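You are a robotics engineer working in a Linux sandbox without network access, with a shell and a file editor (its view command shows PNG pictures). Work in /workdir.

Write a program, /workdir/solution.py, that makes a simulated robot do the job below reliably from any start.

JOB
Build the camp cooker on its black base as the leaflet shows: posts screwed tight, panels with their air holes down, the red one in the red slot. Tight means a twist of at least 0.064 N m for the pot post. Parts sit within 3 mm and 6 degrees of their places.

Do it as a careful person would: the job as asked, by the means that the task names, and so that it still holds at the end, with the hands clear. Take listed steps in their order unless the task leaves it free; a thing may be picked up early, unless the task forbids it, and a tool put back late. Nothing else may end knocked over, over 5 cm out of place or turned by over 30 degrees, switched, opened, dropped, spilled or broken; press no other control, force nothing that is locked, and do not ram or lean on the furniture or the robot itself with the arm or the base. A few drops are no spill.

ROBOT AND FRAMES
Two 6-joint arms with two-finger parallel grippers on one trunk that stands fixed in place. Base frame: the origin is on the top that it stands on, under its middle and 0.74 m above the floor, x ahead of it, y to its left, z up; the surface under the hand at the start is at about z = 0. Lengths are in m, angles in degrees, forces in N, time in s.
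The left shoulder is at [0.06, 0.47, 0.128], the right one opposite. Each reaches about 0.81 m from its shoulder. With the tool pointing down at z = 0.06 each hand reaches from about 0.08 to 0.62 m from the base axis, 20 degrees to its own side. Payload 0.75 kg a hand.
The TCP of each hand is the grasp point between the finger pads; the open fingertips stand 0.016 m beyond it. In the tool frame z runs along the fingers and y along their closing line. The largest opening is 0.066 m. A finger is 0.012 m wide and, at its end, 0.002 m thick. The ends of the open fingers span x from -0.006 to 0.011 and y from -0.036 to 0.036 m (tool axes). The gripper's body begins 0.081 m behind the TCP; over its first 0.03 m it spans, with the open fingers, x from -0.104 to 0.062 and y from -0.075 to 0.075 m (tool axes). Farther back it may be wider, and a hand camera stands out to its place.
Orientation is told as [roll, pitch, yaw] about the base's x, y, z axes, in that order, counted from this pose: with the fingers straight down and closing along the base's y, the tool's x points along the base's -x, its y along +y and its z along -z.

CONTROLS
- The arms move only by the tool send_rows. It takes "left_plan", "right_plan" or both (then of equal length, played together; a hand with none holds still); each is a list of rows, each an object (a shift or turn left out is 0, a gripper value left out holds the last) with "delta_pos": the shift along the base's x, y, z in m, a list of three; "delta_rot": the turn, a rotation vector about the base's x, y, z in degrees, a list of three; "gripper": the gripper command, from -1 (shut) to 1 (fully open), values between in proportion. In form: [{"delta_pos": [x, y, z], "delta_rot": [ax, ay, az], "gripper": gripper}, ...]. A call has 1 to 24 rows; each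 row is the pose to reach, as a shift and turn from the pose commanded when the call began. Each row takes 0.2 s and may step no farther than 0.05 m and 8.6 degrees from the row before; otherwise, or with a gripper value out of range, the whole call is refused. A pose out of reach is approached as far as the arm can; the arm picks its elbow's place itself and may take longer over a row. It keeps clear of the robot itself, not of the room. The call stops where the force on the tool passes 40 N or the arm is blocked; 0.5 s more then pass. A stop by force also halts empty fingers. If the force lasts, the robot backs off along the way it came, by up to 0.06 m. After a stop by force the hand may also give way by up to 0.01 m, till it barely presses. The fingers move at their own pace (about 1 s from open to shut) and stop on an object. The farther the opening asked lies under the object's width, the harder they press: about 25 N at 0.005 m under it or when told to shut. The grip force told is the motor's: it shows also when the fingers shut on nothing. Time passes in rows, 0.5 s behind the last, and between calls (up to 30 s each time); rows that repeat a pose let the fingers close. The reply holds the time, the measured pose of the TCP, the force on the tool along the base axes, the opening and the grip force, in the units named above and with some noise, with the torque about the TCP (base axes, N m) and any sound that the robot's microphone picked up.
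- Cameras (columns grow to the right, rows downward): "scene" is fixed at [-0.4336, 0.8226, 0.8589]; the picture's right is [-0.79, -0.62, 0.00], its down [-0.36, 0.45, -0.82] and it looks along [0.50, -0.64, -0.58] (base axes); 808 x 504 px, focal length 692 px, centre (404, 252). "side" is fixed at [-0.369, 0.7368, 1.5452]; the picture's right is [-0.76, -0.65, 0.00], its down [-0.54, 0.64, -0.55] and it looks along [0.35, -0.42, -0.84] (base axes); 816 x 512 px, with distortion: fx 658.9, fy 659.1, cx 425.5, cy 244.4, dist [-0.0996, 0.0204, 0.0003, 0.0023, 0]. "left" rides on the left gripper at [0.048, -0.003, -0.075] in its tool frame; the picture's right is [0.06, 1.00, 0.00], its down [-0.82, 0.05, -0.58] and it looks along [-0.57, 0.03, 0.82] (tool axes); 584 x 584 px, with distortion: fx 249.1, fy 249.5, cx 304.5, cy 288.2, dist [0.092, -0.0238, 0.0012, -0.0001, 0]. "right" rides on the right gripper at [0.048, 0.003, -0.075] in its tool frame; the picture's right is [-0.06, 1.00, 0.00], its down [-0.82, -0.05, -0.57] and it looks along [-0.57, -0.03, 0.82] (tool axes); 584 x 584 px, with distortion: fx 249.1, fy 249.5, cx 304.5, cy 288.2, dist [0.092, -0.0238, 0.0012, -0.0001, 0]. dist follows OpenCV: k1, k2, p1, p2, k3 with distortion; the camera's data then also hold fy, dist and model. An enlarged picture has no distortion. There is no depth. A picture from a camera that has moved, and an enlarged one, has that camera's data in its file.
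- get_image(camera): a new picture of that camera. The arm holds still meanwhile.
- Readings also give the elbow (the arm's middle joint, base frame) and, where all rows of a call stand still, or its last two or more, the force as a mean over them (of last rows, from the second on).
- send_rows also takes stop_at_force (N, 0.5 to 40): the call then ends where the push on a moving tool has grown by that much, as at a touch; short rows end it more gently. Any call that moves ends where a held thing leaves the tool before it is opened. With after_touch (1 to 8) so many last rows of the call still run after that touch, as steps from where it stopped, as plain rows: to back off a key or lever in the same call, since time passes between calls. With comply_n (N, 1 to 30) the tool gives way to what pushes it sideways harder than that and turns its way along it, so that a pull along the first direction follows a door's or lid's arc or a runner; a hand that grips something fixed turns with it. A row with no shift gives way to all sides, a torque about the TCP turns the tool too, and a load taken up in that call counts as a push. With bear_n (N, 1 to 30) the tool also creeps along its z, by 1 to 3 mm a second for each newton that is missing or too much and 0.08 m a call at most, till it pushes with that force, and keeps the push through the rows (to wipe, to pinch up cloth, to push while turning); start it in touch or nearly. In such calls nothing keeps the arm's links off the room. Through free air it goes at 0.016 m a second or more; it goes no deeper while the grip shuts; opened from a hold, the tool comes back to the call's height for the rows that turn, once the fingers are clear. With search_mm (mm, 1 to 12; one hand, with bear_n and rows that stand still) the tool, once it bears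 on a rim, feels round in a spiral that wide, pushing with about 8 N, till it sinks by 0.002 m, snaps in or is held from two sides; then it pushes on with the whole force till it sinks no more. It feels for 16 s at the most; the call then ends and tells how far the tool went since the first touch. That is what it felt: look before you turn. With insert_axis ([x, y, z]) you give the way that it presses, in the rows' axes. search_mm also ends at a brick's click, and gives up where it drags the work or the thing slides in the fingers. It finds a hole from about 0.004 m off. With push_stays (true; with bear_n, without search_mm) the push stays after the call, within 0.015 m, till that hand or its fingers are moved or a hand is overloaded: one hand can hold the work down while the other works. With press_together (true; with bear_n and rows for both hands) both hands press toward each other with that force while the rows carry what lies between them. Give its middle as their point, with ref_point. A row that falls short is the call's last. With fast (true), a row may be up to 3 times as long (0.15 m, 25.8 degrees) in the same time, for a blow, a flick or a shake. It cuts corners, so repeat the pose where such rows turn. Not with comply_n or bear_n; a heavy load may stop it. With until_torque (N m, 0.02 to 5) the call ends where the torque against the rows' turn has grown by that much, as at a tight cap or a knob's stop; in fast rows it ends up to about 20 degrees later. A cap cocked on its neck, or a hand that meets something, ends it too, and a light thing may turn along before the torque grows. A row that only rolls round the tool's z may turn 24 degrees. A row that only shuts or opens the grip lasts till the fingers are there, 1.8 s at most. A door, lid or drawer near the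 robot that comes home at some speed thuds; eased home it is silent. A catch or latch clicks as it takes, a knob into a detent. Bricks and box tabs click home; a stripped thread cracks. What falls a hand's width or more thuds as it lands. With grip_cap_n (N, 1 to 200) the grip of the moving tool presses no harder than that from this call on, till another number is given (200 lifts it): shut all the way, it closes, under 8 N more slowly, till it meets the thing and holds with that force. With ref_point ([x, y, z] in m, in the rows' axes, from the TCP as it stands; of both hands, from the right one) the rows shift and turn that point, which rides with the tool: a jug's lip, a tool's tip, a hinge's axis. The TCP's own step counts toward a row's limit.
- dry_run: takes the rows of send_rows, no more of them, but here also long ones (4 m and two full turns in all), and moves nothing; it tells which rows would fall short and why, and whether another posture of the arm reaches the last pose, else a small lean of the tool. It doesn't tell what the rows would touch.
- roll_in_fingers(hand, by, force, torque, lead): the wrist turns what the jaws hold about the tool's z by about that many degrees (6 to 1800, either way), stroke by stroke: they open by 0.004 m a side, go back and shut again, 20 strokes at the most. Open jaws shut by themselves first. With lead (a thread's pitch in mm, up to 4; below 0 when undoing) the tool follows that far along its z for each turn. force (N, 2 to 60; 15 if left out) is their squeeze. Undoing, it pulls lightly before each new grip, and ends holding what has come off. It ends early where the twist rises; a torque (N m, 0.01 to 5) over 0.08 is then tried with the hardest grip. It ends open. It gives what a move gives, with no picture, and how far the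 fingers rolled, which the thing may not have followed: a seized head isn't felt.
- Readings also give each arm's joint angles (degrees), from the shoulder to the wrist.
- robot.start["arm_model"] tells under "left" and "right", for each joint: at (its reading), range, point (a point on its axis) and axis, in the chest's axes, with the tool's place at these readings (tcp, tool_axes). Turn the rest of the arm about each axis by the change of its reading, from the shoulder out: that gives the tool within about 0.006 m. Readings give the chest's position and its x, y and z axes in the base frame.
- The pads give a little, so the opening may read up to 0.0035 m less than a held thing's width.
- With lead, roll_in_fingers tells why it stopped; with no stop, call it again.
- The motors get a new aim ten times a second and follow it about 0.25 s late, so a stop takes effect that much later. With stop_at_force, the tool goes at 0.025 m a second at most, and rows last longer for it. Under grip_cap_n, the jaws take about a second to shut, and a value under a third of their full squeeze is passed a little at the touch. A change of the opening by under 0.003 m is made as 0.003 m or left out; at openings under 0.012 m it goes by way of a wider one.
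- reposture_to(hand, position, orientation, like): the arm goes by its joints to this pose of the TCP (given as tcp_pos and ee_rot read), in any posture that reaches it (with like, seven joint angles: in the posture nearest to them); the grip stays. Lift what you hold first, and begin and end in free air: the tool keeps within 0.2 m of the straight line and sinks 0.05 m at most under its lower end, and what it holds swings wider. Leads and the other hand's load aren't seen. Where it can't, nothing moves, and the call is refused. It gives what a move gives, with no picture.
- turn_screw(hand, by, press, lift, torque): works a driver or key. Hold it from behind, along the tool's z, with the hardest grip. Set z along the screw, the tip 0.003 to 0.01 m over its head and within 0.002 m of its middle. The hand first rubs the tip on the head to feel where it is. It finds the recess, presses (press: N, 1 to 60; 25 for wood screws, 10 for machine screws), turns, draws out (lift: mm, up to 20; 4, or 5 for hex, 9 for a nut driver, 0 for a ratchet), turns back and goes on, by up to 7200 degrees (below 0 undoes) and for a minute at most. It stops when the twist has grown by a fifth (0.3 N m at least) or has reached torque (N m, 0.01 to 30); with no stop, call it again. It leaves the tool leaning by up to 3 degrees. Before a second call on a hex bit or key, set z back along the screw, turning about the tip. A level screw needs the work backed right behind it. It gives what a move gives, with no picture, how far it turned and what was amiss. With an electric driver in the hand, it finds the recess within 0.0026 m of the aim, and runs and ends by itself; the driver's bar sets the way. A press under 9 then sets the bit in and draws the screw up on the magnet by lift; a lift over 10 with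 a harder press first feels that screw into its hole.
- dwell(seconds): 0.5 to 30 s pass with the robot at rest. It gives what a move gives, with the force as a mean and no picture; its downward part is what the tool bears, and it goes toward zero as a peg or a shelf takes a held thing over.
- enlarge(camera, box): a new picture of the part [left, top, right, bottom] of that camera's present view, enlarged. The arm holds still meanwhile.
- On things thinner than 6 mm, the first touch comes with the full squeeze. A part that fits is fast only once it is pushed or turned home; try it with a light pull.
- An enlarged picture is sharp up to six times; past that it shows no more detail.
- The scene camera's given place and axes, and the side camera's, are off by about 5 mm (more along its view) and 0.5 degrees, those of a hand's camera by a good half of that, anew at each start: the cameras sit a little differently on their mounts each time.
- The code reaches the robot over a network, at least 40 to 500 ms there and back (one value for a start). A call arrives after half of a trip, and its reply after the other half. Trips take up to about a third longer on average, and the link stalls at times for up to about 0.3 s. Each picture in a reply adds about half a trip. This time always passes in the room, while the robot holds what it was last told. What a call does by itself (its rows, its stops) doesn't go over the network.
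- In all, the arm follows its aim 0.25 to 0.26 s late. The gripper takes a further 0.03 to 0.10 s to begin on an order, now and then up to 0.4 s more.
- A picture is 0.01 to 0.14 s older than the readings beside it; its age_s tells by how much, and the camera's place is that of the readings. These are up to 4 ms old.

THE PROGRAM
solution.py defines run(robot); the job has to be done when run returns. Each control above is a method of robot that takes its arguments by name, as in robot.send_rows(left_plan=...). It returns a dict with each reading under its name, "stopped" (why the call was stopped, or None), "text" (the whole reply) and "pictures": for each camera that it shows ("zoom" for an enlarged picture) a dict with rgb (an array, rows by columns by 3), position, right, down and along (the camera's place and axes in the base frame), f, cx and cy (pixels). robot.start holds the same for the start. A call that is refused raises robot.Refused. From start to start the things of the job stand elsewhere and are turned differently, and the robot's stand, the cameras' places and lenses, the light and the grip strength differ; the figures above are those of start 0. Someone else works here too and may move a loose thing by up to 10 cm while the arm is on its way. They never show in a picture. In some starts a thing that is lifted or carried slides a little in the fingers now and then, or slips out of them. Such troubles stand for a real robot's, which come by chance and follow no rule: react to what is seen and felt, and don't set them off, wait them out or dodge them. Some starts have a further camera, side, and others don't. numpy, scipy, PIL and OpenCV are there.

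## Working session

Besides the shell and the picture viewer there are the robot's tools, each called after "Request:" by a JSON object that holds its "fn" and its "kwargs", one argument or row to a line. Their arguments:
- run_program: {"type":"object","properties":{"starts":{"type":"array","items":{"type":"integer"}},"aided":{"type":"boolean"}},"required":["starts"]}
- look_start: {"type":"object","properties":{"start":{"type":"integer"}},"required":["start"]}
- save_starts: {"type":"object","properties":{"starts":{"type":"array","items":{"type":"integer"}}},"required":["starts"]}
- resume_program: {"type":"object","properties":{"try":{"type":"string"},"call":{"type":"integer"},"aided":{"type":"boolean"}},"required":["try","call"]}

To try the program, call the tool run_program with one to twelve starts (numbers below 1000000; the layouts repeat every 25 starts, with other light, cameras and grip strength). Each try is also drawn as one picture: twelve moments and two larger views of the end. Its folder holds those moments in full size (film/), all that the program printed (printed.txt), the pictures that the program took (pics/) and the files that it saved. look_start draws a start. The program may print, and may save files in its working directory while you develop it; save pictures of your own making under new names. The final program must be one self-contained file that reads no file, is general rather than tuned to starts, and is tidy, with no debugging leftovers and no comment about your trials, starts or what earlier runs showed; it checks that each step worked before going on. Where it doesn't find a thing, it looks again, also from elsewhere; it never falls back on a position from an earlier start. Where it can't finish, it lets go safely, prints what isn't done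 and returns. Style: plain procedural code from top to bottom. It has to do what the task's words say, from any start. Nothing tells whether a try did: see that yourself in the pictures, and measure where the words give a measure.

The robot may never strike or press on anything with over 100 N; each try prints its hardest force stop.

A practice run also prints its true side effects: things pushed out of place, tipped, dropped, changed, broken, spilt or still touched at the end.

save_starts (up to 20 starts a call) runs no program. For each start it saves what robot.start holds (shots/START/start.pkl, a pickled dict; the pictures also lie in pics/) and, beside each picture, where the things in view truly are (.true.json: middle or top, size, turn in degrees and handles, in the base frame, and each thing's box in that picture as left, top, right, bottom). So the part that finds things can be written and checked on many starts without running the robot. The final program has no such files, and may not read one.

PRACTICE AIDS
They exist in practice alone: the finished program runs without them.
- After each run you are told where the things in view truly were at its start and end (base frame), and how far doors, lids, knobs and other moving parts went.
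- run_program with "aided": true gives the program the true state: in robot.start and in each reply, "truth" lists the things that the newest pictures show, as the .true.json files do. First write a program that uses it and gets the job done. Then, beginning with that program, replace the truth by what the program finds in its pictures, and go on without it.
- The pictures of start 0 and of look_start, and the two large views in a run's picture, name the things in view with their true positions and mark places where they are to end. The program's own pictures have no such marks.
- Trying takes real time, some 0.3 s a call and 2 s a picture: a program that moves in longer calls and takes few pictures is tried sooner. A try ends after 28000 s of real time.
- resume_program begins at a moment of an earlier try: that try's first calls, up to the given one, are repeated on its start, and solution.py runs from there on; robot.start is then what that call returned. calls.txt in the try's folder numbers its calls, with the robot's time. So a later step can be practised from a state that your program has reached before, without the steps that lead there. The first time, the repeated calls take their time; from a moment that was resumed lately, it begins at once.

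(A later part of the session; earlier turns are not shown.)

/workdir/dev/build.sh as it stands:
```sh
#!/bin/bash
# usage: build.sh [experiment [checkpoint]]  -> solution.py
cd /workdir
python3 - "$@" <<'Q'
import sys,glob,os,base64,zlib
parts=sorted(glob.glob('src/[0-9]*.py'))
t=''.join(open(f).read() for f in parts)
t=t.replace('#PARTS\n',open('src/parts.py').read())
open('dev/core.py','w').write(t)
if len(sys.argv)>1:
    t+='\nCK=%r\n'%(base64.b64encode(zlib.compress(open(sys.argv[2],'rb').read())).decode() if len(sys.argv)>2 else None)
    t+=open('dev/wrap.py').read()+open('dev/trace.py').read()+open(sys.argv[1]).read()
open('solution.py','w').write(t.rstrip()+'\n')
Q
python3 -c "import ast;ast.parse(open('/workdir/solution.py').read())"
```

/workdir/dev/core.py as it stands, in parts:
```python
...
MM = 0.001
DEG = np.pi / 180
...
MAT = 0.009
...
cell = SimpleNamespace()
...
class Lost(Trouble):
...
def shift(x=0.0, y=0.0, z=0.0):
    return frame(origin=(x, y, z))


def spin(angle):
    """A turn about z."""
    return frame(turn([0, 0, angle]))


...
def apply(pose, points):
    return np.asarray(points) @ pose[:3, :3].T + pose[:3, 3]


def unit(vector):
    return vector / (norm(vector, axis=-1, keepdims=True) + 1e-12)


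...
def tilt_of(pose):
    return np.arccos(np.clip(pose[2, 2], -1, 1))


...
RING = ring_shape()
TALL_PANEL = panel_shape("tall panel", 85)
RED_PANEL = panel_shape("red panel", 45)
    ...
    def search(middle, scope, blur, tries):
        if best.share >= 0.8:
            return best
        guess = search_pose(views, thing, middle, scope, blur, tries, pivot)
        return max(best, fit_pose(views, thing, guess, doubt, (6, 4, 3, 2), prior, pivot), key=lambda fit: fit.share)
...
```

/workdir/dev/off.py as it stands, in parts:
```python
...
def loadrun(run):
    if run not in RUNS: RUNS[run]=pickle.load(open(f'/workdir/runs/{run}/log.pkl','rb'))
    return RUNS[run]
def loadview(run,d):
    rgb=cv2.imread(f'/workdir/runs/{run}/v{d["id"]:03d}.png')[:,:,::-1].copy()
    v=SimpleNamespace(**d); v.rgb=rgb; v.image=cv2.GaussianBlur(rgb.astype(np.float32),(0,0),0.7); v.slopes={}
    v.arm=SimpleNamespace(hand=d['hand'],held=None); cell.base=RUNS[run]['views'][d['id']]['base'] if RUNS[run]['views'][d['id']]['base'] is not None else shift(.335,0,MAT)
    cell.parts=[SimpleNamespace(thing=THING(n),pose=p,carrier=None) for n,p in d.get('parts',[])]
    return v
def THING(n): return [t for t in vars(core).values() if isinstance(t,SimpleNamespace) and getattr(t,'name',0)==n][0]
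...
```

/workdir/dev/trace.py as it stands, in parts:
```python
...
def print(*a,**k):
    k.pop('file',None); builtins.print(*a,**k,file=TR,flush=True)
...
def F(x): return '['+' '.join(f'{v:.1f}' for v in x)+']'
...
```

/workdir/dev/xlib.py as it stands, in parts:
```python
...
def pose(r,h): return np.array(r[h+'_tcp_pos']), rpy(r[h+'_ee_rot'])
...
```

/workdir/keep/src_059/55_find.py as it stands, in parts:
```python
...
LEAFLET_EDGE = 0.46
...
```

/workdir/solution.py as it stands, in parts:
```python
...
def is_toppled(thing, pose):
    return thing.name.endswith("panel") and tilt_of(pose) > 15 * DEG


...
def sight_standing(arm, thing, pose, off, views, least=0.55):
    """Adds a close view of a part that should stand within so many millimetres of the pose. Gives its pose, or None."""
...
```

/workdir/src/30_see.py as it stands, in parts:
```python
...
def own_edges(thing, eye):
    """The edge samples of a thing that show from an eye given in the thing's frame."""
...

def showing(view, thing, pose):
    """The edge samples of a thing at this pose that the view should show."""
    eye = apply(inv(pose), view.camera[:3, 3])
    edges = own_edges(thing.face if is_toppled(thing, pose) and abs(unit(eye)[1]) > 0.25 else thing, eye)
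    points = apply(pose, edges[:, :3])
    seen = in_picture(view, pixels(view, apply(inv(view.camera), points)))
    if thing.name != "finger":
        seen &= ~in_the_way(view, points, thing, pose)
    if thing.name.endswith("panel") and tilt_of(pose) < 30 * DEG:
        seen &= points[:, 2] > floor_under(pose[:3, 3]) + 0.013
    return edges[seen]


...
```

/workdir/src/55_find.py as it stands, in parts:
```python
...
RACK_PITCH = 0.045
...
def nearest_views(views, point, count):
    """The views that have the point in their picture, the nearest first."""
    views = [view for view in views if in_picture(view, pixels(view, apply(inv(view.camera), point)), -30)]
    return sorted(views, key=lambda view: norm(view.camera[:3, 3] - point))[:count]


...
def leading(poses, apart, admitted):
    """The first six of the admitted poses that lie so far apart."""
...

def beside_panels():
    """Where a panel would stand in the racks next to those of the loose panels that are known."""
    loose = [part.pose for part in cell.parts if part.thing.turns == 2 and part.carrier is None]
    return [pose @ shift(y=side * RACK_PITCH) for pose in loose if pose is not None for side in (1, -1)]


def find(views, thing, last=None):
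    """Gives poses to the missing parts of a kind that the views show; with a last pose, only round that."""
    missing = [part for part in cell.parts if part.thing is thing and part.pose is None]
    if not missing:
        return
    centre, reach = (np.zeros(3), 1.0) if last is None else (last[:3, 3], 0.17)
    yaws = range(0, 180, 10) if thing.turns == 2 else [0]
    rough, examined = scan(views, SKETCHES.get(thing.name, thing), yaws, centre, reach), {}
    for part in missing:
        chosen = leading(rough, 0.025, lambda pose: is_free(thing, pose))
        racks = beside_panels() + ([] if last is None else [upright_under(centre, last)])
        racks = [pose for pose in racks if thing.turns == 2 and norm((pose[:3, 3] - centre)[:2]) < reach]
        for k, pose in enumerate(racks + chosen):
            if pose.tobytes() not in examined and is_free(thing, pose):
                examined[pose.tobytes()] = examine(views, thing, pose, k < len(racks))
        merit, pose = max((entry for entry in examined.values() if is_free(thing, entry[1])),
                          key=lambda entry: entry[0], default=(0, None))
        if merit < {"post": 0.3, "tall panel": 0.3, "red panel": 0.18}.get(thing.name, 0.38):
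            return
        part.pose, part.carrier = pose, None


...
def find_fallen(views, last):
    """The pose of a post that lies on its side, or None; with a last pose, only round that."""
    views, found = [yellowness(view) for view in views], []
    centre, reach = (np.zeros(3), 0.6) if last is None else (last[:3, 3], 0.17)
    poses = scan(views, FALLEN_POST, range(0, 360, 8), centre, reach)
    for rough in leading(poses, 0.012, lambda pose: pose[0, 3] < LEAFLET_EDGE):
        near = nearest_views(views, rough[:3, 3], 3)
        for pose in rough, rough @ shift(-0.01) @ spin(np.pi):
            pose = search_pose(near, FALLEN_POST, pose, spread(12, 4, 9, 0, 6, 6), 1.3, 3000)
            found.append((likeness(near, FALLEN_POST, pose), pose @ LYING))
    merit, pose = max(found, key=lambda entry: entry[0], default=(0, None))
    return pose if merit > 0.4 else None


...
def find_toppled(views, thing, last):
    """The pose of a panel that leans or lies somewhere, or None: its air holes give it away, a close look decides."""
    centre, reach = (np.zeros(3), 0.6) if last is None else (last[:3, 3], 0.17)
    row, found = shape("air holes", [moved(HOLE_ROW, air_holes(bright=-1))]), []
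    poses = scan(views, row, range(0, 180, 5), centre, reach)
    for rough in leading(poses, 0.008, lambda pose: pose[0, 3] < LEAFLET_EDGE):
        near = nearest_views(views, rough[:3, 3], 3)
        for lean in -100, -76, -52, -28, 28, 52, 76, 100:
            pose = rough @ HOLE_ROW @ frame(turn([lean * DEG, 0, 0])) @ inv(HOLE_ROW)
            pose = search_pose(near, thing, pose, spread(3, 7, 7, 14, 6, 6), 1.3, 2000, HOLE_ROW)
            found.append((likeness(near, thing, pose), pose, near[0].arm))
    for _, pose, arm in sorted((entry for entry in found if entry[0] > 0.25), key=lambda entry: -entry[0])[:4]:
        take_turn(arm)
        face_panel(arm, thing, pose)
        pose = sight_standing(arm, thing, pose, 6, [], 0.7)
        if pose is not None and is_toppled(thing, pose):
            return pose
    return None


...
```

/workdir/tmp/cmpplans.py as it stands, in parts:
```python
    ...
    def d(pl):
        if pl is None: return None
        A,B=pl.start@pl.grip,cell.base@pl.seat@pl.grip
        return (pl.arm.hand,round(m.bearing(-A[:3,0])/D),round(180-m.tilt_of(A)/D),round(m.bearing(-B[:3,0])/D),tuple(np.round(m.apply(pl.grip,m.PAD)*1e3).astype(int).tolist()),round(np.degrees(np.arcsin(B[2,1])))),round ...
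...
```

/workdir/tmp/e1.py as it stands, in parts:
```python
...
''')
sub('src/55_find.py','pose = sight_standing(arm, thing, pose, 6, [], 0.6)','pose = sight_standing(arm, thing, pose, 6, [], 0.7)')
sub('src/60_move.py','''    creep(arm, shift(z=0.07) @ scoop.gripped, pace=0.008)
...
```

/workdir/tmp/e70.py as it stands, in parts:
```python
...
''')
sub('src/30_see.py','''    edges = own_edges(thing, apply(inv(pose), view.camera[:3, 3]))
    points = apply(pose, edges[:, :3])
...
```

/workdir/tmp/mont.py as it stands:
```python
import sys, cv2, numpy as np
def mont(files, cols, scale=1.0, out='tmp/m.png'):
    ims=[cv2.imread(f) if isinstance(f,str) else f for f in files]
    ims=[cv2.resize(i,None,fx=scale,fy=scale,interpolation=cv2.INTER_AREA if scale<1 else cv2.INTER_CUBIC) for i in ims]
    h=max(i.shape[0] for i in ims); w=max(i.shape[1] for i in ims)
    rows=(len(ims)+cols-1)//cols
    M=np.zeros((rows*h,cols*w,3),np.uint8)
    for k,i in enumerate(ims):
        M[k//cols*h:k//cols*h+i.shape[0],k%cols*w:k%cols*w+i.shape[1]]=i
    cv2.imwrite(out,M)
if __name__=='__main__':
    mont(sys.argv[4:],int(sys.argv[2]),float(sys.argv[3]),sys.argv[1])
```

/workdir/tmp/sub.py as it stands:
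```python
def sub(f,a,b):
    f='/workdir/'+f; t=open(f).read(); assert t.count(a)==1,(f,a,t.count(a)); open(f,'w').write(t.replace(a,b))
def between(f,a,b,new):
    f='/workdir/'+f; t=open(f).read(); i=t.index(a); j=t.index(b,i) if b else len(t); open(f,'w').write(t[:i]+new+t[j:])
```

```bash
cd /workdir; for s in 101 105 106 107 108; do echo == $s; grep -E "DROP|scoop|RESCUED|truth|FAILED|RECOVER" runs/062_start$s/trace.txt | grep -v dropped | sed -E 's/ spot \[.*\] -?[0-9]+//; s/ t[0-9]+//; s/ y -?[0-9]+ a.*//; s/ tall panel//; s/Trouble|Lost//' | cut -c1-120 ; done
```

```text
== 101
DROP 1 c150
DROP 2 c234
   truth [([0.399, 0.221, 0.047], 0.0, 29)] v 88
   scoop left 20 (-30 34 lean 60) bank 15 c252
   RESCUED c279
DROP 3 c319
   truth [([0.403, 0.264, 0.046], 0.0, 32)] v 109
   scoop left 25 (-30 28 lean 50) bank 15 c336
   RESCUED c361
DROP 4 c409
   truth [([0.401, 0.309, 0.046], 0.0, 31)] v 135
 RECOVER c435 ('the tall panel is not where it was') open 21.6
   truth [([0.401, 0.309, 0.046], 0.0, 31)] v 142
   scoop left 23 (-30 34 lean 50) bank 15 c453
   RESCUED c481
DROP 5 c526
   truth [([0.392, 0.38, 0.008], 0.0, 99)] v 165
FAILED at 120 degrees c543 ('no hand can bring the tall panel to its seat')
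DROP 6 c558
 RECOVER red panel c571 ('the red panel is not where it was') open 19.0
== 105
DROP 1 c160
   truth [([0.408, 0.16, 0.041], 0.0, 43)] v 68
   scoop right 31 (-30 76 lean 60) bank -15 c176
   RESCUED c203
DROP 2 c248
   truth [([0.402, 0.222, 0.022], 0.0, 90)] v 91
   scoop left 68 (-30 46 lean 70) bank -45 c264
   RESCUED c288
DROP 3 c332
   truth [([0.404, 0.315, 0.046], 0.0, 30)] v 112
   scoop left 25 (-30 34 lean 50) bank 15 c348
 RECOVER c373 ('the tall panel is not in the fingers') open 0.0
   truth [([0.314, 0.189, 0.01], -5.0, 90)] v 120
FAILED at 0 degrees c389 ('no hand can bring the tall panel to its seat')
DROP 4 c406
   truth [([0.314, 0.189, 0.01], -5.0, 90), ([0.399, 0.315, 0.022], 1.0, 90)] v 128
   scoop left 62 (-30 46 lean 70) bank -45 c422
 RECOVER c443 ('the tall panel is not in the fingers') open 0.0
   truth [([0.314, 0.189, 0.01], -5.0, 90), ([0.307, 0.143, 0.017], -60.0, 86)] v 155
FAILED at 60 degrees c503 ('the tall panel was not found')
DROP 5 c518
DROP 6 c572
   truth [([0.4, 0.12, 0.01], 0.0, 90), ([0.314, 0.189, 0.01], -5.0, 90), ([0.307, 0.143, 0.017], -60.0, 86)] v 180
FAILED red panel c591 ('no hand can bring the red panel to its seat')
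== 106
 RECOVER post c170 ('the post did not go into its seat') open 13.9
   truth [] v 74
DROP 1 c249
   truth [([0.407, 0.142, 0.023], 0.0, 87)] v 99
   scoop left 99 (-30 46 lean 60) bank -54 c267
 RECOVER c281 ('the tall panel is not in the fingers') open 0.0
   truth [([0.421, 0.142, 0.023], 0.0, 88)] v 104
FAILED at -60 degrees c292 ('no hand can bring the tall panel to its seat')
DROP 2 c307
   truth [([0.421, 0.142, 0.022], 0.0, 87), ([0.4, 0.172, 0.023], 0.0, 87)] v 112
   scoop left 63 (-30 46 lean 70) bank -45 c325
   RESCUED c351
DROP 3 c403
   truth [([0.421, 0.142, 0.023], 0.0, 85), ([0.403, 0.217, 0.022], 0.0, 90)] v 137
FAILED at 0 degrees c420 ('no hand can bring the tall panel to its seat')
DROP 4 c435
DROP 5 c514
DROP 6 c572
   truth [([0.405, 0.084, 0.018], 0.0, 111), ([0.421, 0.142, 0.022], 0.0, 90), ([0.403, 0.218, 0.023], 0.0, 88)] v 185
FAILED red panel c589 ('no hand can bring the red panel to its seat')
== 107
DROP 1 c143
DROP 2 c256
   truth [([0.413, 0.219, 0.046], 0.0, 32)] v 96
FAILED at -120 degrees c274 ('no hand can bring the tall panel to its seat')
 RECOVER c283 ('the tall panel is not in the fingers') open 5.1
 RECOVER c299 ('the tall panel is not in the fingers') open 5.3
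DROP 3 c324
   truth [([0.407, 0.194, 0.022], -1.0, 90), ([0.4, 0.219, 0.024], -3.0, 90)] v 110
   scoop left 59 (-30 46 lean 70) bank -45 c341
 RECOVER c354 ('the tall panel is not in the fingers') open 0.0
   truth [([0.42, 0.2, 0.022], 12.0, 90), ([0.414, 0.229, 0.024], 17.0, 90)] v 116
FAILED at 0 degrees c367 ('no hand can bring the tall panel to its seat')
DROP 4 c382
DROP 5 c442
   truth [([0.42, 0.2, 0.022], 12.0, 90), ([0.413, 0.228, 0.024], 14.0, 90), ([0.404, 0.391, 0.007], 1.0, 97)] v 140
   scoop left 52 (-30 64 lean 78) bank -45 c459
 RECOVER c467 ('the fingers did not get round the tall panel') open 22.2
   truth [([0.42, 0.2, 0.022], 12.0, 90), ([0.413, 0.228, 0.024], 14.0, 90), ([0.405, 0.391, 0.007], 1.0, 97)] v 146
   scoop left 56 (30 58 lean -50) bank 45 c480
 RECOVER c490 ('the fingers did not get round the tall panel') open 22.4
   truth [([0.42, 0.2, 0.022], 12.0, 90), ([0.413, 0.228, 0.024], 14.0, 90), ([0.405, 0.391, 0.007], 1.0, 97)] v 153
FAILED at 120 degrees c506 ('no hand can bring the tall panel to its seat')
DROP 6 c522
   truth [([0.401, 0.074, 0.016], -1.0, 106), ([0.42, 0.2, 0.022], 12.0, 90), ([0.413, 0.228, 0.024], 14.0, 90), ([0.405
FAILED red panel c539 ('no hand can bring the red panel to its seat')
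== 108
DROP 1 c145
   truth [([0.401, 0.177, 0.047], 0.0, 27)] v 62
 RECOVER c173 ('the tall panel is not where it was') open 22.2
   truth [([0.401, 0.177, 0.047], 0.0, 27)] v 72
 RECOVER c200 ('the tall panel is not where it was') open 21.6
   truth [([0.401, 0.177, 0.047], 0.0, 27)] v 82
 RECOVER c228 ('the tall panel is not where it was') open 22.1
   truth [([0.401, 0.177, 0.047], 0.0, 27)] v 92
 RECOVER c254 ('the tall panel is not where it was') open 21.6
   truth [([0.401, 0.177, 0.047], 0.0, 27)] v 118
FAILED at -60 degrees c315 ('the tall panel was not found')
 RECOVER c324 ('the tall panel is not in the fingers') open 6.1
 RECOVER c340 ('the tall panel is not in the fingers') open 5.6
 RECOVER c356 ('the tall panel is not in the fingers') open 5.1
 RECOVER c374 ('the tall panel is not in the fingers') open 6.1
DROP 2 c397
   truth [([0.379, 0.195, 0.05], 0.0, 15)] v 142
 RECOVER c423 ('the tall panel is not where it was') open 22.6
   truth [([0.379, 0.195, 0.05], 0.0, 15)] v 152
 RECOVER c451 ('the tall panel is not where it was') open 22.6
   truth [([0.379, 0.195, 0.05], 0.0, 15)] v 162
FAILED at -120 degrees c475 ('the tall panel would not stay in its seat')
DROP 3 c492
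DROP 4 c569
   truth [([0.379, 0.195, 0.05], 0.0, 15), ([0.418, 0.309, 0.046], 0.0, 32)] v 192
   scoop left 9 (-30 76 lean 78) bank 0 c585
   RESCUED c610
 RECOVER c640 ('the tall panel is not in the fingers') open 5.3
DROP 5 c661
   truth [([0.414, 0.283, 0.022], -8.0, 90), ([0.399, 0.377, 0.008], 3.0, 99)] v 216
   scoop left 59 (-30 70 lean 78) bank -45 c679
   RESCUED c704
DROP 6 c748
   truth [([0.399, 0.073, 0.016], 0.0, 106), ([0.399, 0.377, 0.008], 3.0, 99)] v 237
   scoop left 72 (-30 30 lean 60) bank 45 c765
 RECOVER red panel c778 ('the red panel is not in the fingers') open 0.0
   truth [([0.417, 0.063, 0.01], -12.0, 90), ([0.399, 0.377, 0.008], 3.0, 99)] v 242
FAILED red panel c790 ('no hand can bring the red panel to its seat')
```

```bash
cd /workdir; awk '/DROP 1 /{p=1} p{print} /RECOVER tall panel c200/{exit}' runs/062_start108/trace.txt | grep -v examine | cut -c1-110 | head -50; echo; awk '/scoop left 25/{p=1} p{print} /RECOVER tall panel c373/{exit}' runs/062_start105/trace.txt | cut -c1-130 | head -30; echo;  awk '/DROP 2 /{p=1} p{print} /FAILED/{exit}' runs/062_start107/trace.txt | tail -5 | cut -c1-130
```

```text
DROP 1 c145 t279 y 8 a -2 open 0.0
dropped
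 RECOVER tall panel c145 t279 Lost('dropped') open 0.0
   grip   c146 t281 16 -> 16.0 0.0N
      fit138 c150 v[54] tall panel share 0.29 n 24 at [398.7  154.73   9.17] tilt 7.3 d [-2.58  1.01  0.05 -7.
      fit139 c150 v[54] tall panel share 0.21 n 17 at [409.04 157.19   9.19] tilt 6.7 d [ 7.76  3.47  0.06 -7.
      fit140 c150 v[54] tall panel share 0.27 n 22 at [408.06 154.96   9.18] tilt 7.0 d [ 6.78  1.24  0.05 -7.
      fit141 c153 v[54, 55] tall panel share 0.30 n 55 at [414.89 144.9   20.05] tilt 12.3 d [ 1.85  1.19  0.4
      fit142 c153 v[54, 55] tall panel share 0.32 n 58 at [413.8  143.36  20.06] tilt 11.5 d [ 5.4   1.05  0.9
      fit143 c153 v[54, 55] tall panel share 0.34 n 61 at [414.5  145.27  19.53] tilt 12.1 d [ 1.94  1.19  0.3
 look_for tall panel c153 t296 [401.8 158.4 39.2]
   grip   c154 t299 66 -> 65.8 0.0N
      fit144 c162 v[59] tall panel share 0.28 n 26 at [371.01   3.54   9.39] tilt 41.4 d [ 0.66 -0.76 -0.34 -2
      fit145 c162 v[59] tall panel share 0.27 n 23 at [364.81   0.75  11.39] tilt 44.2 d [ 0.08 -1.29  1.58 -2
      fit146 c162 v[59] tall panel share 0.26 n 24 at [378.12  -0.2   13.34] tilt 39.7 d [ 1.03  0.7  -1.4  -0
      fit147 c164 v[60] tall panel share 0.19 n 19 at [356.19  28.22  19.42] tilt 38.3 d [-0.01  0.04 -0.57 -0
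      fit148 c164 v[60] tall panel share 0.21 n 19 at [354.35  28.9   21.33] tilt 35.7 d [-0.99 -1.04  1.08 -1
      fit149 c164 v[60] tall panel share 0.17 n 17 at [350.9   27.31  23.27] tilt 35.3 d [-0.03  0.98 -0.67  1
      fit150 c166 v[61] tall panel share 0.26 n 21 at [397.91 100.87  15.13] tilt 53.2 d [ 1.38  1.18 -3.2   2
      fit151 c166 v[61] tall panel share 0.12 n 10 at [401.65 104.63  12.03] tilt 43.4 d [ 0.89 -1.12  2.01 -1
      fit152 c166 v[61] tall panel share 0.19 n 15 at [399.74 103.22  10.14] tilt 40.2 d [ 0.38  0.88 -1.18  3
      fit153 c168 v[62] tall panel share 0.18 n 14 at [357.31  35.45  17.83] tilt 27.5 d [-1.13  0.4   0.65  0
      fit154 c168 v[62] tall panel share 0.21 n 16 at [359.54  36.34  17.36] tilt 29.5 d [ 0.05 -0.09  0.77  1
      fit155 c168 v[62] tall panel share 0.16 n 16 at [357.27  32.72  20.41] tilt 35.4 d [-0.04 -0.85  0.78 -0
      fit156 c168 v[57, 56, 58] tall panel share 0.52 n 130 at [401.56 149.95   9.44] tilt 5.1 d [-0.64 -0.85 
      fit157 c168 v[57, 56, 58] tall panel share 0.52 n 130 at [401.57 149.88   8.91] tilt 5.1 d [-1.06 -0.97 
      fit158 c168 v[56, 57, 58] tall panel share 0.31 n 76 at [409.32  72.42  15.24] tilt 10.4 d [ 6.12 -0.34 
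      fit159 c168 v[57, 56, 58] tall panel share 0.53 n 130 at [401.77 149.77   8.35] tilt 5.2 d [-0.58 -0.85 
      fit160 c168 v[56, 58, 57] tall panel share 0.53 n 137 at [478.35   7.79   6.38] tilt 12.2 d [-0.79 -0.73
      fit161 c168 v[56, 58, 57] tall panel share 0.50 n 122 at [488.93  18.77   5.9 ] tilt 5.1 d [-1.29  1.98 
      fit162 c168 v[56, 58, 57] tall panel share 0.52 n 138 at [476.81  44.54   8.1 ] tilt 11.6 d [-1.01 -0.45
      fit163 c168 v[58, 57, 56] tall panel share 0.48 n 115 at [498.28 160.47   9.37] tilt 3.9 d [ 0.81 -0.98 
      fit164 c168 v[56, 58, 57] tall panel share 0.12 n 27 at [422.77  22.45  11.74] tilt 2.1 d [-3.73 -2.86 -
      fit165 c168 v[58, 56, 57] tall panel share 0.52 n 136 at [519.08 104.96  13.68] tilt 5.3 d [ 4.26 -5.9  
   found [402.7 157.4 9.0] tilt 0
   truth [([0.401, 0.177, 0.047], 0.0, 27)] v 62
   error [0.6 -21.8 4.7]
 take tall panel c168 t337 left cost 2.1 at [402.7 157.4 9.0] grip [0.0 0.0 77.0] lean 10
   grip   c169 t347 22 -> 22.2 0.1N
      fit166 c173 v[63] tall panel share 0.37 n 33 at [392.72 151.04   9.01] tilt 1.9 d [-10.02  -6.33   0.01 
      fit167 c173 v[63] tall panel share 0.30 n 24 at [392.04 150.5    9.02] tilt 3.9 d [-10.7   -6.87   0.02 
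      fit168 c173 v[63] tall panel share 0.38 n 31 at [392.21 152.41   9.06] tilt 1.4 d [-10.53  -4.96   0.06 
the tall panel is not where it was
 RECOVER tall panel c173 t360 Lost('the tall panel is not where it was') open 22.2
   grip   c174 t362 38 -> 38.2 0.0N
      fit169 c179 v[64] tall panel share 0.40 n 36 at [397.16 142.75   9.02] tilt 4.1 d [ -5.57 -14.62   0.02 
      fit170 c179 v[64] tall panel share 0.44 n 39 at [397.92 154.56   9.04] tilt 7.1 d [-4.82 -2.81  0.04  7.
      fit171 c179 v[64] tall panel share 0.36 n 32 at [397.49 152.95   9.03] tilt 7.4 d [-5.24 -4.42  0.03  7.
      fit172 c182 v[64, 65] tall panel share 0.36 n 66 at [413.29 146.59  20.16] tilt 10.8 d [ 0.36  0.57  0.4
      fit173 c182 v[64, 65] tall panel share 0.36 n 66 at [412.46 149.29  20.63] tilt 10.4 d [ 2.14  0.89  1.9

   scoop left 25 (-30 34 lean 50) bank 15 spot [310.7 167.5] -20 c348 t752
 take tall panel c348 t752 left cost 27.6 at [310.7 167.5 9.2] grip [0.0 0.0 77.0] lean 20
   grip   c349 t760 22 -> 22.4 0.1N
      fit225 c351 v[113] tall panel share 0.92 n 36 at [405.66 295.97   9.58] tilt 30.1 d [-0.79 -0.25  0.49 -0.07 -0.57  0.12]
   creep  c352 t767 off [1.5 0.0 1.3 -0.4 -0.5 0.1] z 76.7 F [1.9 -1.7 -1.5]
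   creep  c353 t769 off [-1.4 0.6 -2.7 0.1 -0.0 -0.2] z 65.9 F [-1.7 1.2 -0.1]
   creep  c354 t770 off [-0.6 1.2 -2.6 0.6 0.3 0.1] z 59.2 F [-1.9 0.9 0.7]
   creep  c355 t772 off [-2.4 -0.3 -0.1 0.4 0.3 -0.1] z 54.7 F [-4.0 0.5 1.8]
   creep  c356 t774 off [-1.8 -4.2 -0.2 -0.4 0.1 -0.9] z 47.7 F [-6.8 -0.7 2.0]
   settle c359 t777 off [1.5 -2.1 3.8 -0.8 -0.7 -0.2] z 51.6 F [-1.7 -4.5 -1.4]
   grip   c360 t779 0 -> 1.0 26.9N
   creep  c361 t783 off [2.0 8.0 -1.7 0.6 0.2 1.2] z 112.4 F [-0.1 -0.3 -2.0]
   creep  c363 t791 off [1.0 -1.4 6.1 -0.6 -0.8 -0.4] z 55.9 F [-2.0 1.7 10.2]
   grip   c364 t792 14 -> 13.9 0.3N
   creep  c365 t795 off [-3.3 0.7 1.3 -0.2 -0.1 -0.4] z 64.6 F [-2.0 0.1 -0.6]
   creep  c366 t798 off [-4.0 -1.6 1.4 -0.6 -0.3 -0.7] z 76.0 F [-4.3 0.7 1.3]
   creep  c367 t800 off [-4.0 -3.3 -0.8 -0.3 0.4 -0.8] z 84.9 F [-6.2 1.8 5.1]
   creep  c368 t802 off [2.2 2.1 -1.9 0.2 0.1 -0.1] z 94.7 F [-2.4 2.7 0.0]
      fit226 c369 v[114] tall panel share 0.39 n 24 at [316.32 167.66   9.19] tilt 5.5 d [ 5.65  0.13  0.03  5.18 -1.86 -7.12]
      fit227 c369 v[114] tall panel share 0.23 n 16 at [315.23 166.46   9.21] tilt 4.4 d [ 4.55 -1.07  0.05  4.1  -1.48 -4.28]
      fit228 c369 v[114] tall panel share 0.35 n 21 at [315.88 167.13   9.18] tilt 5.3 d [ 5.21 -0.4   0.02  5.02 -1.8  -6.34]
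   settle c372 t807 off [-0.4 -2.5 1.7 -0.5 -0.1 -0.3] z 98.3 F [2.2 -1.8 -0.1]
   grip   c373 t809 0 -> 0.0 20.1N
the tall panel is not in the fingers
 RECOVER tall panel c373 t809 Lost('the tall panel is not in the fingers') open 0.0

      fit206 c274 v[96] tall panel share 0.86 n 60 at [393.2  207.82   9.89] tilt 31.4 d [-0.23  0.08  0.12  0.68  0.68  0.31]
   found [393.2 207.8 9.9] tilt 31
   truth [([0.413, 0.219, 0.046], 0.0, 32)] v 96
   error [-0.3 0.5 0.2]
FAILED tall panel at -120 degrees c274 t524 Trouble('no hand can bring the tall panel to its seat')
```

```bash
cd /workdir; python3 - <<'E'
import cv2,numpy as np
ims=[cv2.imread(f'runs/{r}/v{n:03d}.png') for r,n in (('062_start108',56),('062_start108',57),('062_start108',58),('062_start108',54),('062_start105',113),('062_start105',114))]
ims=[cv2.resize(i,(480,480),interpolation=cv2.INTER_AREA) for i in ims]
cv2.imwrite('tmp/m.png',np.vstack([np.hstack(ims[:3]),np.hstack(ims[3:])]))
E
cat dev/sim.py; cat tmp/tp5.py
```

```text
from off import *
import io
def load(path):
    class U(pickle.Unpickler):
        def persistent_load(s,n): return THING(n)
    d=U(open('/workdir/runs/'+path,'rb')).load(); vars(cell).update(d['cell']); cell.snags=[]
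    cell.pegs=getattr(cell,'pegs',[]); return d
PATH=[]
def fake_send(arm,path,learn=1.0,**k):
    PATH.extend((arm,q) for q in path); arm.joints=path[-1].copy(); return True
core.send_path=fake_send
def fake_open(arm,w,**k): arm.opening=w
core.set_opening=fake_open
def room(bars):
    out=[]
    for arm,q in PATH:
        T=true_tool(arm,q); P=apply(T,hand_points(arm.opening)); c=clearances(P,bars)[1:]
        out.append((round(c.min()*1e3,1),int(c.argmin()),(T[:3,3]*1e3).round().tolist()))
    k=min(range(len(out)),key=lambda i:out[i][0]); n=len(out); PATH.clear(); return out[k],f'{k}/{n}'
import sys,time; sys.path.insert(0,'/workdir/dev')
from off import *
ims=[]
for run,lo in (('034_start141',173),('041_start319',188),('042_start307',186),('037_start205',543),('034_start140',139),('028_start101',188),('039_start205',146),('028_start102',158)):
    d=loadrun(run); ids=[i for i,v in d['views'].items() if i>=lo and v['dist'] is not None][:3]
    V=[loadview(run,d['views'][i]) for i in ids]
    T=[t for t in d['views'][ids[0]]['truth'] if 'panel' in t['name'] and t['tilt']>15][0]
    b=[t for t in d['start']['truth'] if t['name']=='cooker base'][0]
    W=cell.base@inv(shift(b['centre'][0],b['centre'][1],MAT)@spin((b['yaw']+90)*DEG)); c=apply(W,T['centre'])
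    t0=time.time(); p=find_toppled(V,TALL_PANEL,shift(*c)); F=sorted(cell.found,key=lambda e:-e[0])
    print(run,T['tilt'],f'{time.time()-t0:.0f}s')
    for m,q in F[:5]: print('    %.2f'%m,(apply(q,[0,0,0.0425])-c)*1e3,'tilt %.0f'%(tilt_of(q)/DEG),'low %.0f'%(apply(q,TALL_PANEL.points)[:,2].min()*1e3))
    v=V[0]; im=overlay(v,TALL_PANEL,F[0][1]); u=pixels(v,apply(inv(v.camera),c)).astype(int).clip(100,484); ims.append(im[u[1]-100:u[1]+100,u[0]-100:u[0]+100])
sheet(ims,4,2)
```

View /workdir/tmp/m.png

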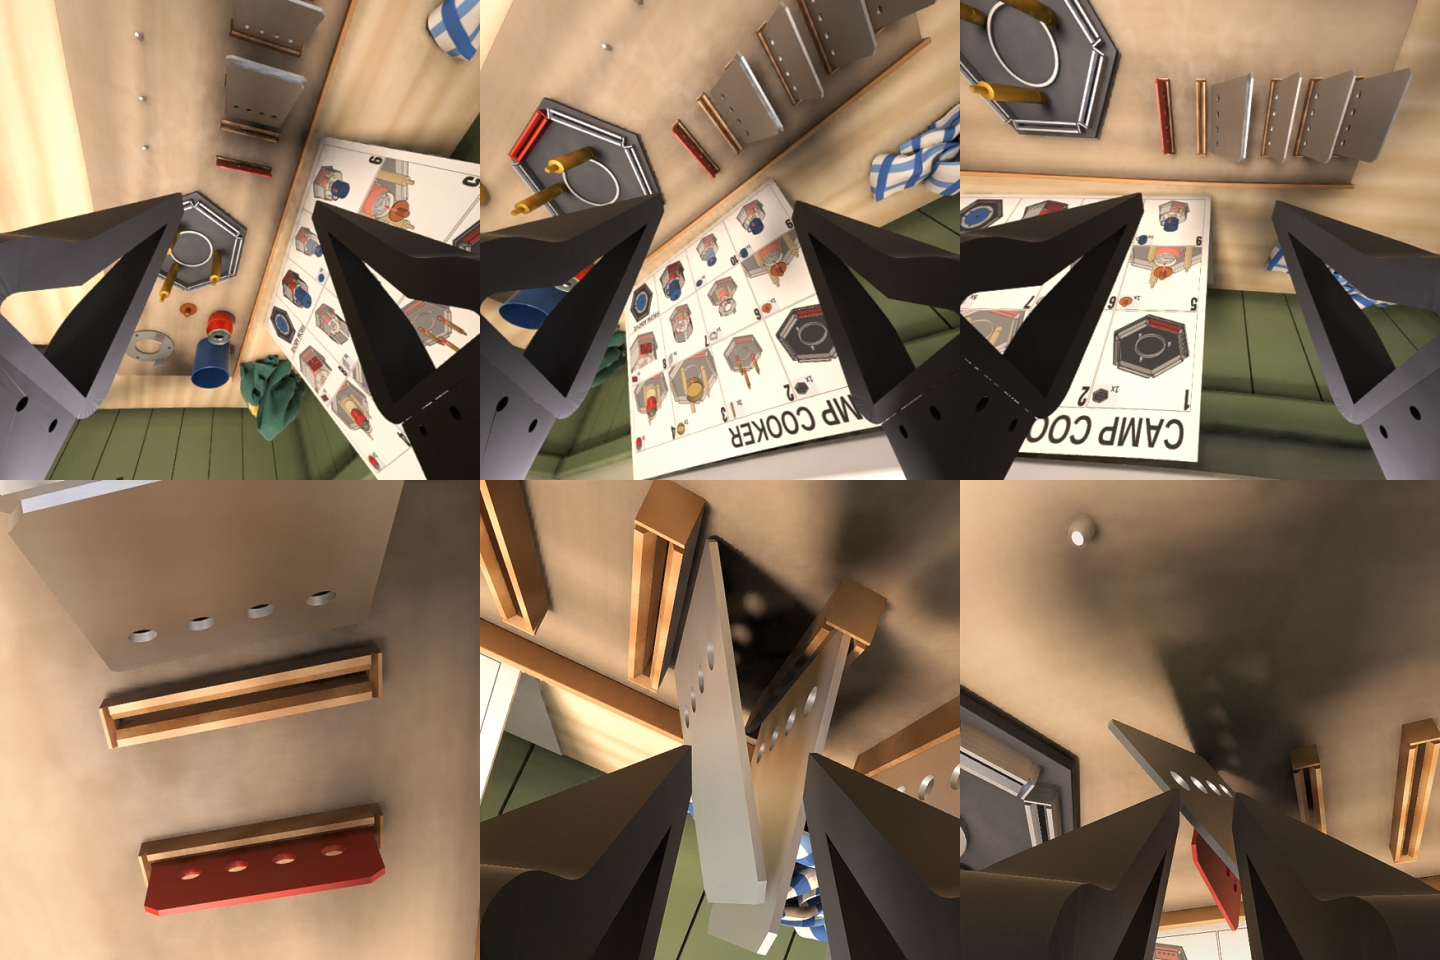

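```bash
cd /workdir/tmp; cat > e3.py <<'E'
from sub import *
sub('src/55_find.py','''def beside_panels():
    """Where a panel would stand in the racks next to those of the loose panels that are known."""
''','''def beside_panels(distance):
    """The poses so far to either side of the loose panels that are known."""
''')
sub('src/55_find.py','shift(y=side * RACK_PITCH) for pose in loose','shift(y=side * distance) for pose in loose')
sub('src/55_find.py','racks = beside_panels() +','racks = beside_panels(RACK_PITCH) +')
sub('src/55_find.py','''    """The pose of a panel that leans or lies somewhere, or None: its air holes give it away, a close look decides."""
''','''    """The pose of a panel that lies somewhere or leans on another, or None. Air holes hint at it, a close look decides."""
'''.replace('The pose of a panel that lies somewhere or leans on another, or None. Air holes hint at it, a close look decides.','The pose of a panel that lies or leans on another, or None. Air holes hint at it, a close look decides.'))
sub('src/55_find.py','''    for rough in leading(poses, 0.008, lambda pose: pose[0, 3] < LEAFLET_EDGE):
        near = nearest_views(views, rough[:3, 3], 3)
        for lean in -100, -76, -52, -28, 28, 52, 76, 100:
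''','''    propped = [pose for pose in beside_panels(0.028) if norm((pose[:3, 3] - centre)[:2]) < reach / 4]
    for rough in leading(poses, 0.008, lambda pose: pose[0, 3] < LEAFLET_EDGE) + propped:
        near = nearest_views(views, rough[:3, 3], 3)
        for lean in (-100, -76, -52, -28, 28, 52, 76, 100) if near else ():
''')
sub('src/55_find.py','''    centre, reach = (np.zeros(3), 0.6) if last is None else (last[:3, 3], 0.17)
    row, found''','''    centre, reach = (np.zeros(3), np.inf) if last is None else (last[:3, 3], 0.17)
    row, found''')
E
python3 e3.py; cd ..; dev/build.sh; cd tmp; cat > tp11.py <<'E'
import sys,time,re; sys.path.insert(0,'/workdir/dev')
from off import *
run=sys.argv[1]; d=loadrun(run)
core.take_turn=lambda a: None; core.face_panel=lambda *a: None
L=open(f'/workdir/runs/{run}/trace.txt').read().split('\n'); lastv=0; fresh=False
for l in L:
    m=re.search(r'v\[([0-9, ]+)\]',l)
    if m: lastv=max(lastv,max(map(int,m.group(1).split(','))))
    if l.startswith('DROP'): fresh=True
    m=re.match(r' look_for (tall|red) panel c\d+ t\d+ \[(.*)\]',l)
    if not (m and fresh): continue
    fresh=False; thing=THING(m.group(1)+' panel'); last=shift(*np.array(m.group(2).split(),float)*MM)
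    ids=[i for i,v in d['views'].items() if i>lastv and v['dist'] is not None][:3]; V=[loadview(run,d['views'][i]) for i in ids]
    b=[t for t in d['start']['truth'] if t['name']=='cooker base'][0]
    W=cell.base@inv(shift(b['centre'][0],b['centre'][1],MAT)@spin((b['yaw']+90)*DEG))
    T=[(apply(W,t['centre']),t['tilt']) for t in d['views'][ids[1]]['truth'] if 'panel' in t['name'] and t['tilt']>14]
    if not T: continue
    c,tilt=min(T,key=lambda t:norm(t[0]-last[:3,3])); C=[]
    core.sight_standing=lambda arm,th,pose,*a: C.append(pose)
    t0=time.time(); find_toppled(V,thing,last)
    print(run,ids[0],thing.name,tilt,f'{time.time()-t0:.0f}s',[(round(norm(apply(p,[0,0,thing.top/2])-c)*1e3),round(tilt_of(p)/DEG)) for p in C])
E
for s in 101 105 107 108; do python3 tp11.py 062_start$s > o$s.txt 2>&1 & done; wait; cat o101.txt o105.txt o107.txt o108.txt; cat cmpplans.py | head -30
```

```text
062_start101 85 tall panel 29 25s [(3, 37), (4, 38), (3, 35), (2, 35)]
062_start101 106 tall panel 32 21s [(3, 42), (4, 43), (6, 44), (27, 114)]
062_start101 129 tall panel 31 24s [(6, 42), (26, 117), (3, 39), (9, 53)]
062_start101 162 tall panel 99 19s [(8, 103), (14, 98), (26, 46), (25, 47)]
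062_start105 65 tall panel 43 29s [(2, 43), (2, 43), (17, 111), (99, 26)]
062_start105 88 tall panel 90 25s [(2, 92), (2, 90), (7, 73), (40, 71)]
062_start105 109 tall panel 30 21s [(6, 38), (4, 39), (2, 40), (1, 33)]
062_start105 125 tall panel 90 15s [(4, 92), (3, 90), (4, 73), (40, 68)]
062_start105 176 red panel 90 10s [(11, 61), (12, 85), (12, 90), (9, 88)]
062_start107 93 tall panel 32 17s [(3, 42), (5, 42), (14, 42), (33, 117)]
062_start107 107 tall panel 90 18s [(2, 91), (45, 85), (33, 139), (30, 20)]
062_start107 137 tall panel 97 19s [(164, 92), (164, 90), (165, 77), (9, 101)]
062_start107 158 red panel 106 19s [(4, 107), (4, 97), (5, 73), (7, 75)]
062_start108 56 tall panel 27 29s [(161, 30), (3, 31), (1, 37), (14, 88)]
062_start108 136 tall panel 15 22s [(45, 29), (35, 33), (23, 39), (154, 36)]
062_start108 189 tall panel 32 23s [(121, 14), (125, 27), (16, 41), (16, 41)]
062_start108 213 tall panel 90 15s [(1, 88), (2, 87), (3, 75), (93, 102)]
062_start108 234 red panel 106 11s [(6, 103), (7, 82), (9, 99), (5, 44)]
import sys,importlib.util,pickle,json,numpy as np
def load(p,n):
    s=importlib.util.spec_from_file_location(n,p); m=importlib.util.module_from_spec(s); s.loader.exec_module(m); return m
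def chain(m,k):
    from types import SimpleNamespace as NS
    cell=m.cell; D=m.DEG
    N={'pot post':m.POST,'priming pan':m.PAN,'red can stove':m.STOVE,'copper filler cover':m.COVER,'pot ring':m.RING,'tall windscreen panel':m.TALL_PANEL,'low windscreen panel':m.RED_PANEL,'blue brew pot':m.POT,'blue brew lid':m.LID}
    st=pickle.load(open(f'/workdir/shots/{k}/start.pkl','rb')); cell.left,cell.right=cell.arms=[m.new_arm(st,h) for h in('left','right')]
    T={}
    for f in ('scene','side','left','right'):
        try: J=json.load(open(f'/workdir/shots/{k}/pics/000_{f}.true.json'))
        except FileNotFoundError: continue
        for t in J['things']: T[(t['name'],tuple(t['centre']))]=t
    cell.parts=[]; cell.snags=[]
    for t in T.values():
        c=t['centre']
        if t['name']=='cooker base': cell.base=m.shift(c[0],c[1],m.MAT)
        elif t['name'] in N:
            th=N[t['name']]; P=m.shift(c[0],c[1],c[2]-t['size'][2]/2)@m.spin((t['yaw']+(90 if th is m.RING else 180 if th is m.POT else 0))*D)
            if th is m.POT: P=P@m.shift(0.0145)
            cell.parts.append(NS(thing=th,pose=P,carrier=None,seat=None))
    tips=[m.apply(p.pose,[0,0,.01]) for p in cell.parts if p.thing is m.POST]; cell.pegs=[(t,t,.003) for t in tips]
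    out=[]
    def d(pl):
        if pl is None: return None
        A,B=pl.start@pl.grip,cell.base@pl.seat@pl.grip
        return (pl.arm.hand,round(m.bearing(-A[:3,0])/D),round(180-m.tilt_of(A)/D),round(m.bearing(-B[:3,0])/D),tuple(np.round(m.apply(pl.grip,m.PAD)*1e3).astype(int).tolist()),round(np.degrees(np.arcsin(B[2,1])))),round(float(pl.cost),1)
    for s in m.STEPS:
        if s[1] is m.fit_part:
            th,seat=s[2:]; c=[p for p in cell.parts if p.thing is th and p.carrier is None]
```

```bash
cd /workdir/tmp; cat > tp12.py <<'E'
import sys,time,re,glob; sys.path.insert(0,'/workdir/dev')
from off import *
good=[];bad=[]
for p in sorted(glob.glob('/workdir/runs/06[12]_start*')):
    run=p.split('/')[-1]; d=loadrun(run); F={f['n']:f for f in d['fits']}; on=False; cur=[]
    for l in open(p+'/trace.txt'):
        if l.startswith(' look_for') and 'panel' in l: on=True; cur=[]
        m=re.match(r' +fit(\d+) c\d+ v\[(\d+)\]',l)
        if on and m: cur.append(F[int(m.group(1))])
        m=re.match(r'   found .* tilt (\d+)',l)
        if on and (m or l.startswith('   truth')):
            on=False; byv={}
            for f in cur:
                k=f['views'][0]['id']
                if k not in byv or f['share']>byv[k]['share']: byv[k]=f
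            for k,f in byv.items():
                face=abs(unit(apply(inv(f['pose']),f['views'][0]['camera'][:3,3]))[1])
                (good if m and int(m.group(1))>15 and k==max(byv) else bad).append((round(f['share'],2),round(float(face),2),round(tilt_of(f['pose'])/DEG),run[2]+run[-3:],k))
print(len(good),'lowest face',sorted(good,key=lambda e:e[1])[:6]); print('lowest share',sorted(good)[:6])
print(len(bad),'rejected, highest',sorted([b for b in bad if b[2]>15])[-10:])
E
python3 tp12.py; tail -12 cmpplans.py
```

```text
84 lowest face [(0.89, 0.5, 16, '2108', 192), (0.83, 0.68, 43, '2105', 68), (0.91, 0.7, 43, '1106', 139), (0.99, 0.74, 90, '1101', 181), (0.88, 0.74, 28, '1102', 82), (0.86, 0.74, 90, '2105', 128)]
lowest share [(0.7, 0.77, 90, '2107', 146), (0.71, 0.75, 90, '1106', 73), (0.71, 0.83, 74, '2108', 237), (0.72, 0.78, 90, '2107', 140), (0.72, 0.89, 70, '1101', 90), (0.73, 0.78, 32, '1102', 103)]
85 rejected, highest [(0.59, 0.68, 86, '2105', 139), (0.59, 0.75, 89, '1105', 126), (0.64, 0.68, 86, '2105', 138), (0.65, 0.78, 90, '2107', 115), (0.65, 0.85, 72, '1101', 171), (0.65, 0.86, 83, '2105', 179), (0.66, 0.78, 90, '2107', 145), (0.67, 0.8, 34, '1103', 99), (0.69, 0.77, 90, '2107', 152), (0.69, 0.8, 32, '1104', 116)]
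            if not c: continue
            part=min(c,key=lambda p:np.linalg.norm((p.pose-cell.base)[:2,3])); out.append((s[0],d(m.plan_move(part,seat)))); part.pose,part.carrier,part.seat=seat,'base',seat
            if th.turns==2: out.append(('wedge '+s[0],d(m.plan_wedge(part,seat))))
    for part in cell.parts:
        if part.thing.turns==2 and part.seat is not None: out.append(('last wedge %d'%round(m.bearing(part.seat[:3,3])/D),d(m.plan_wedge(part,part.seat))))
    return out
A=load('/workdir/keep/clean_045.py','a'); B=load('/workdir/dev/core.py','b')
for k in sys.argv[1:]:
    a,b=chain(A,k),chain(B,k)
    for x,y in zip(a,b):
        if (x[1] and x[1][0])!=(y[1] and y[1][0]): print(k,x[0],x[1],'->',y[1],flush=True)
    print(k,'done',len(a))
```

```bash
cd /workdir/tmp; cat > e4.py <<'E'
from sub import *
sub('src/30_see.py','''def showing(view, thing, pose):
    """The edge samples of a thing at this pose that the view should show."""
    eye = apply(inv(pose), view.camera[:3, 3])
    edges = own_edges(thing.face if is_toppled(thing, pose) and abs(unit(eye)[1]) > 0.25 else thing, eye)
''','''def shows_face(view, thing, pose):
    """Whether the thing is a toppled panel that the view has more from its face than from its edge."""
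    return is_toppled(thing, pose) and abs(unit(apply(inv(pose), view.camera[:3, 3]))[1]) > 0.25


def showing(view, thing, pose):
    """The edge samples of a thing at this pose that the view should show."""
    edges = own_edges(thing.face if shows_face(view, thing, pose) else thing, apply(inv(pose), view.camera[:3, 3]))
'''.replace('that the view has more from its face than from its edge','whose face and air holes the view should show'))
sub('src/55_find.py','''        pose = sight_standing(arm, thing, pose, 6, [], 0.7)
        if pose is not None and is_toppled(thing, pose):
''','''        close = []
        pose = sight_standing(arm, thing, pose, 6, close, 0.66)
        if pose is not None and shows_face(close[0], thing, pose):
''')
E
python3 e4.py; cd ..; dev/build.sh; awk 'length>120{print FILENAME": "FNR}' solution.py; wc -l solution.py; python3 -m pyflakes solution.py 2>&1 | head -3; python3 - <<'E'
import ast,re,builtins
t=open('/workdir/solution.py').read(); tree=ast.parse(t)
names=[n.name for n in tree.body if isinstance(n,(ast.FunctionDef,ast.ClassDef))]+[x.id for n in tree.body if isinstance(n,ast.Assign) for x in ast.walk(n.targets[0]) if isinstance(x,ast.Name)]
print('unused',[n for n in names if len(re.findall(r'\b%s\b'%n,t))<2]); print(re.findall(r'.*(?:print\(|open\(|truth|pickle).*',t))
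E
cd tmp; sed -i 's/clean_045/clean_059/' cmpplans.py; ls ../shots | tr '\n' ' '; nproc; for k in "0 1 2" "3 4 5" "7 9 11" "16 20 24"; do python3 cmpplans.py $k & done; wait; sed -n '/^def face_panel/,/^def look_down/p' ../solution.py
```

```text
2020 solution.py
python3.13: No module named pyflakes
unused []
['            print(trouble)', '        print("%s: %s" % (name, trouble))', '    print("Not done: %s." % ", ".join(step[0] for step in steps) if steps else "The cooker is built.")']
0 1 10 11 12 13 14 15 16 17 18 19 2 20 21 22 23 24 3 338 341 345 4 5 6 7 8 9 2
7 done 27
9 pan (('right', 78, 0, 30, (33, 0, 11), 0), 17.3) -> (('right', 73, 0, 30, (33, 0, 11), 0), 17.3)
16 done 27
20 done 27
24 done 27
9 done 27
11 done 27
0 done 27
1 done 27
2 done 27
3 done 27
4 done 27
5 done 27
def face_panel(arm, thing, pose):
    """Brings the camera close before the upper face of a toppled panel."""
    target, normal = apply(pose, [0, 0, thing.top / 2]), pose[:3, 1] * np.sign(pose[2, 1])
    heading = bearing(0.8 * unit(target * [1, 1, 0]) - normal)
    carry(arm, aloft(arm, within_reach(arm, viewpoint(target, heading, 0.19, 30 * DEG), target)))


def find_toppled(views, thing, last):
    """The pose of a panel that lies or leans on another, or None. Air holes hint at it, a close look decides."""
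    centre, reach = (np.zeros(3), np.inf) if last is None else (last[:3, 3], 0.17)
    row, found = shape("air holes", [moved(HOLE_ROW, air_holes(bright=-1))]), []
    poses = scan(views, row, range(0, 180, 5), centre, reach)
    propped = [pose for pose in beside_panels(0.028) if norm((pose[:3, 3] - centre)[:2]) < reach / 4]
    for rough in leading(poses, 0.008, lambda pose: pose[0, 3] < LEAFLET_EDGE) + propped:
        near = nearest_views(views, rough[:3, 3], 3)
        for lean in (-100, -76, -52, -28, 28, 52, 76, 100) if near else ():
            pose = rough @ HOLE_ROW @ frame(turn([lean * DEG, 0, 0])) @ inv(HOLE_ROW)
            pose = search_pose(near, thing, pose, spread(3, 7, 7, 14, 6, 6), 1.3, 2000, HOLE_ROW)
            found.append((likeness(near, thing, pose), pose, near[0].arm))
    for _, pose, arm in sorted((entry for entry in found if entry[0] > 0.25), key=lambda entry: -entry[0])[:4]:
        take_turn(arm)
        face_panel(arm, thing, pose)
        close = []
        pose = sight_standing(arm, thing, pose, 6, close, 0.66)
        if pose is not None and shows_face(close[0], thing, pose):
            return pose
    return None


def find_again(views, part, last=None):
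    """Looks for one part in new views; a post or a panel may have fallen over."""
    if part.thing is POST:
        part.pose = find_fallen(views, last)
    elif part.thing.turns == 2:
        part.pose = find_toppled(views, part.thing, last)
    find(views, part.thing, last)


def look_down(arm, spot, swing=0.0):
```

```bash
cd /workdir; cp solution.py keep/clean_063.py; cp -r src keep/src_063; tail -5 solution.py
```

```text
        for arm in cell.arms:
            attempt("letting go", let_go, arm)
    for arm in cell.arms:
        attempt("drawing the hand back", park, arm)
    print("Not done: %s." % ", ".join(step[0] for step in steps) if steps else "The cooker is built.")
```

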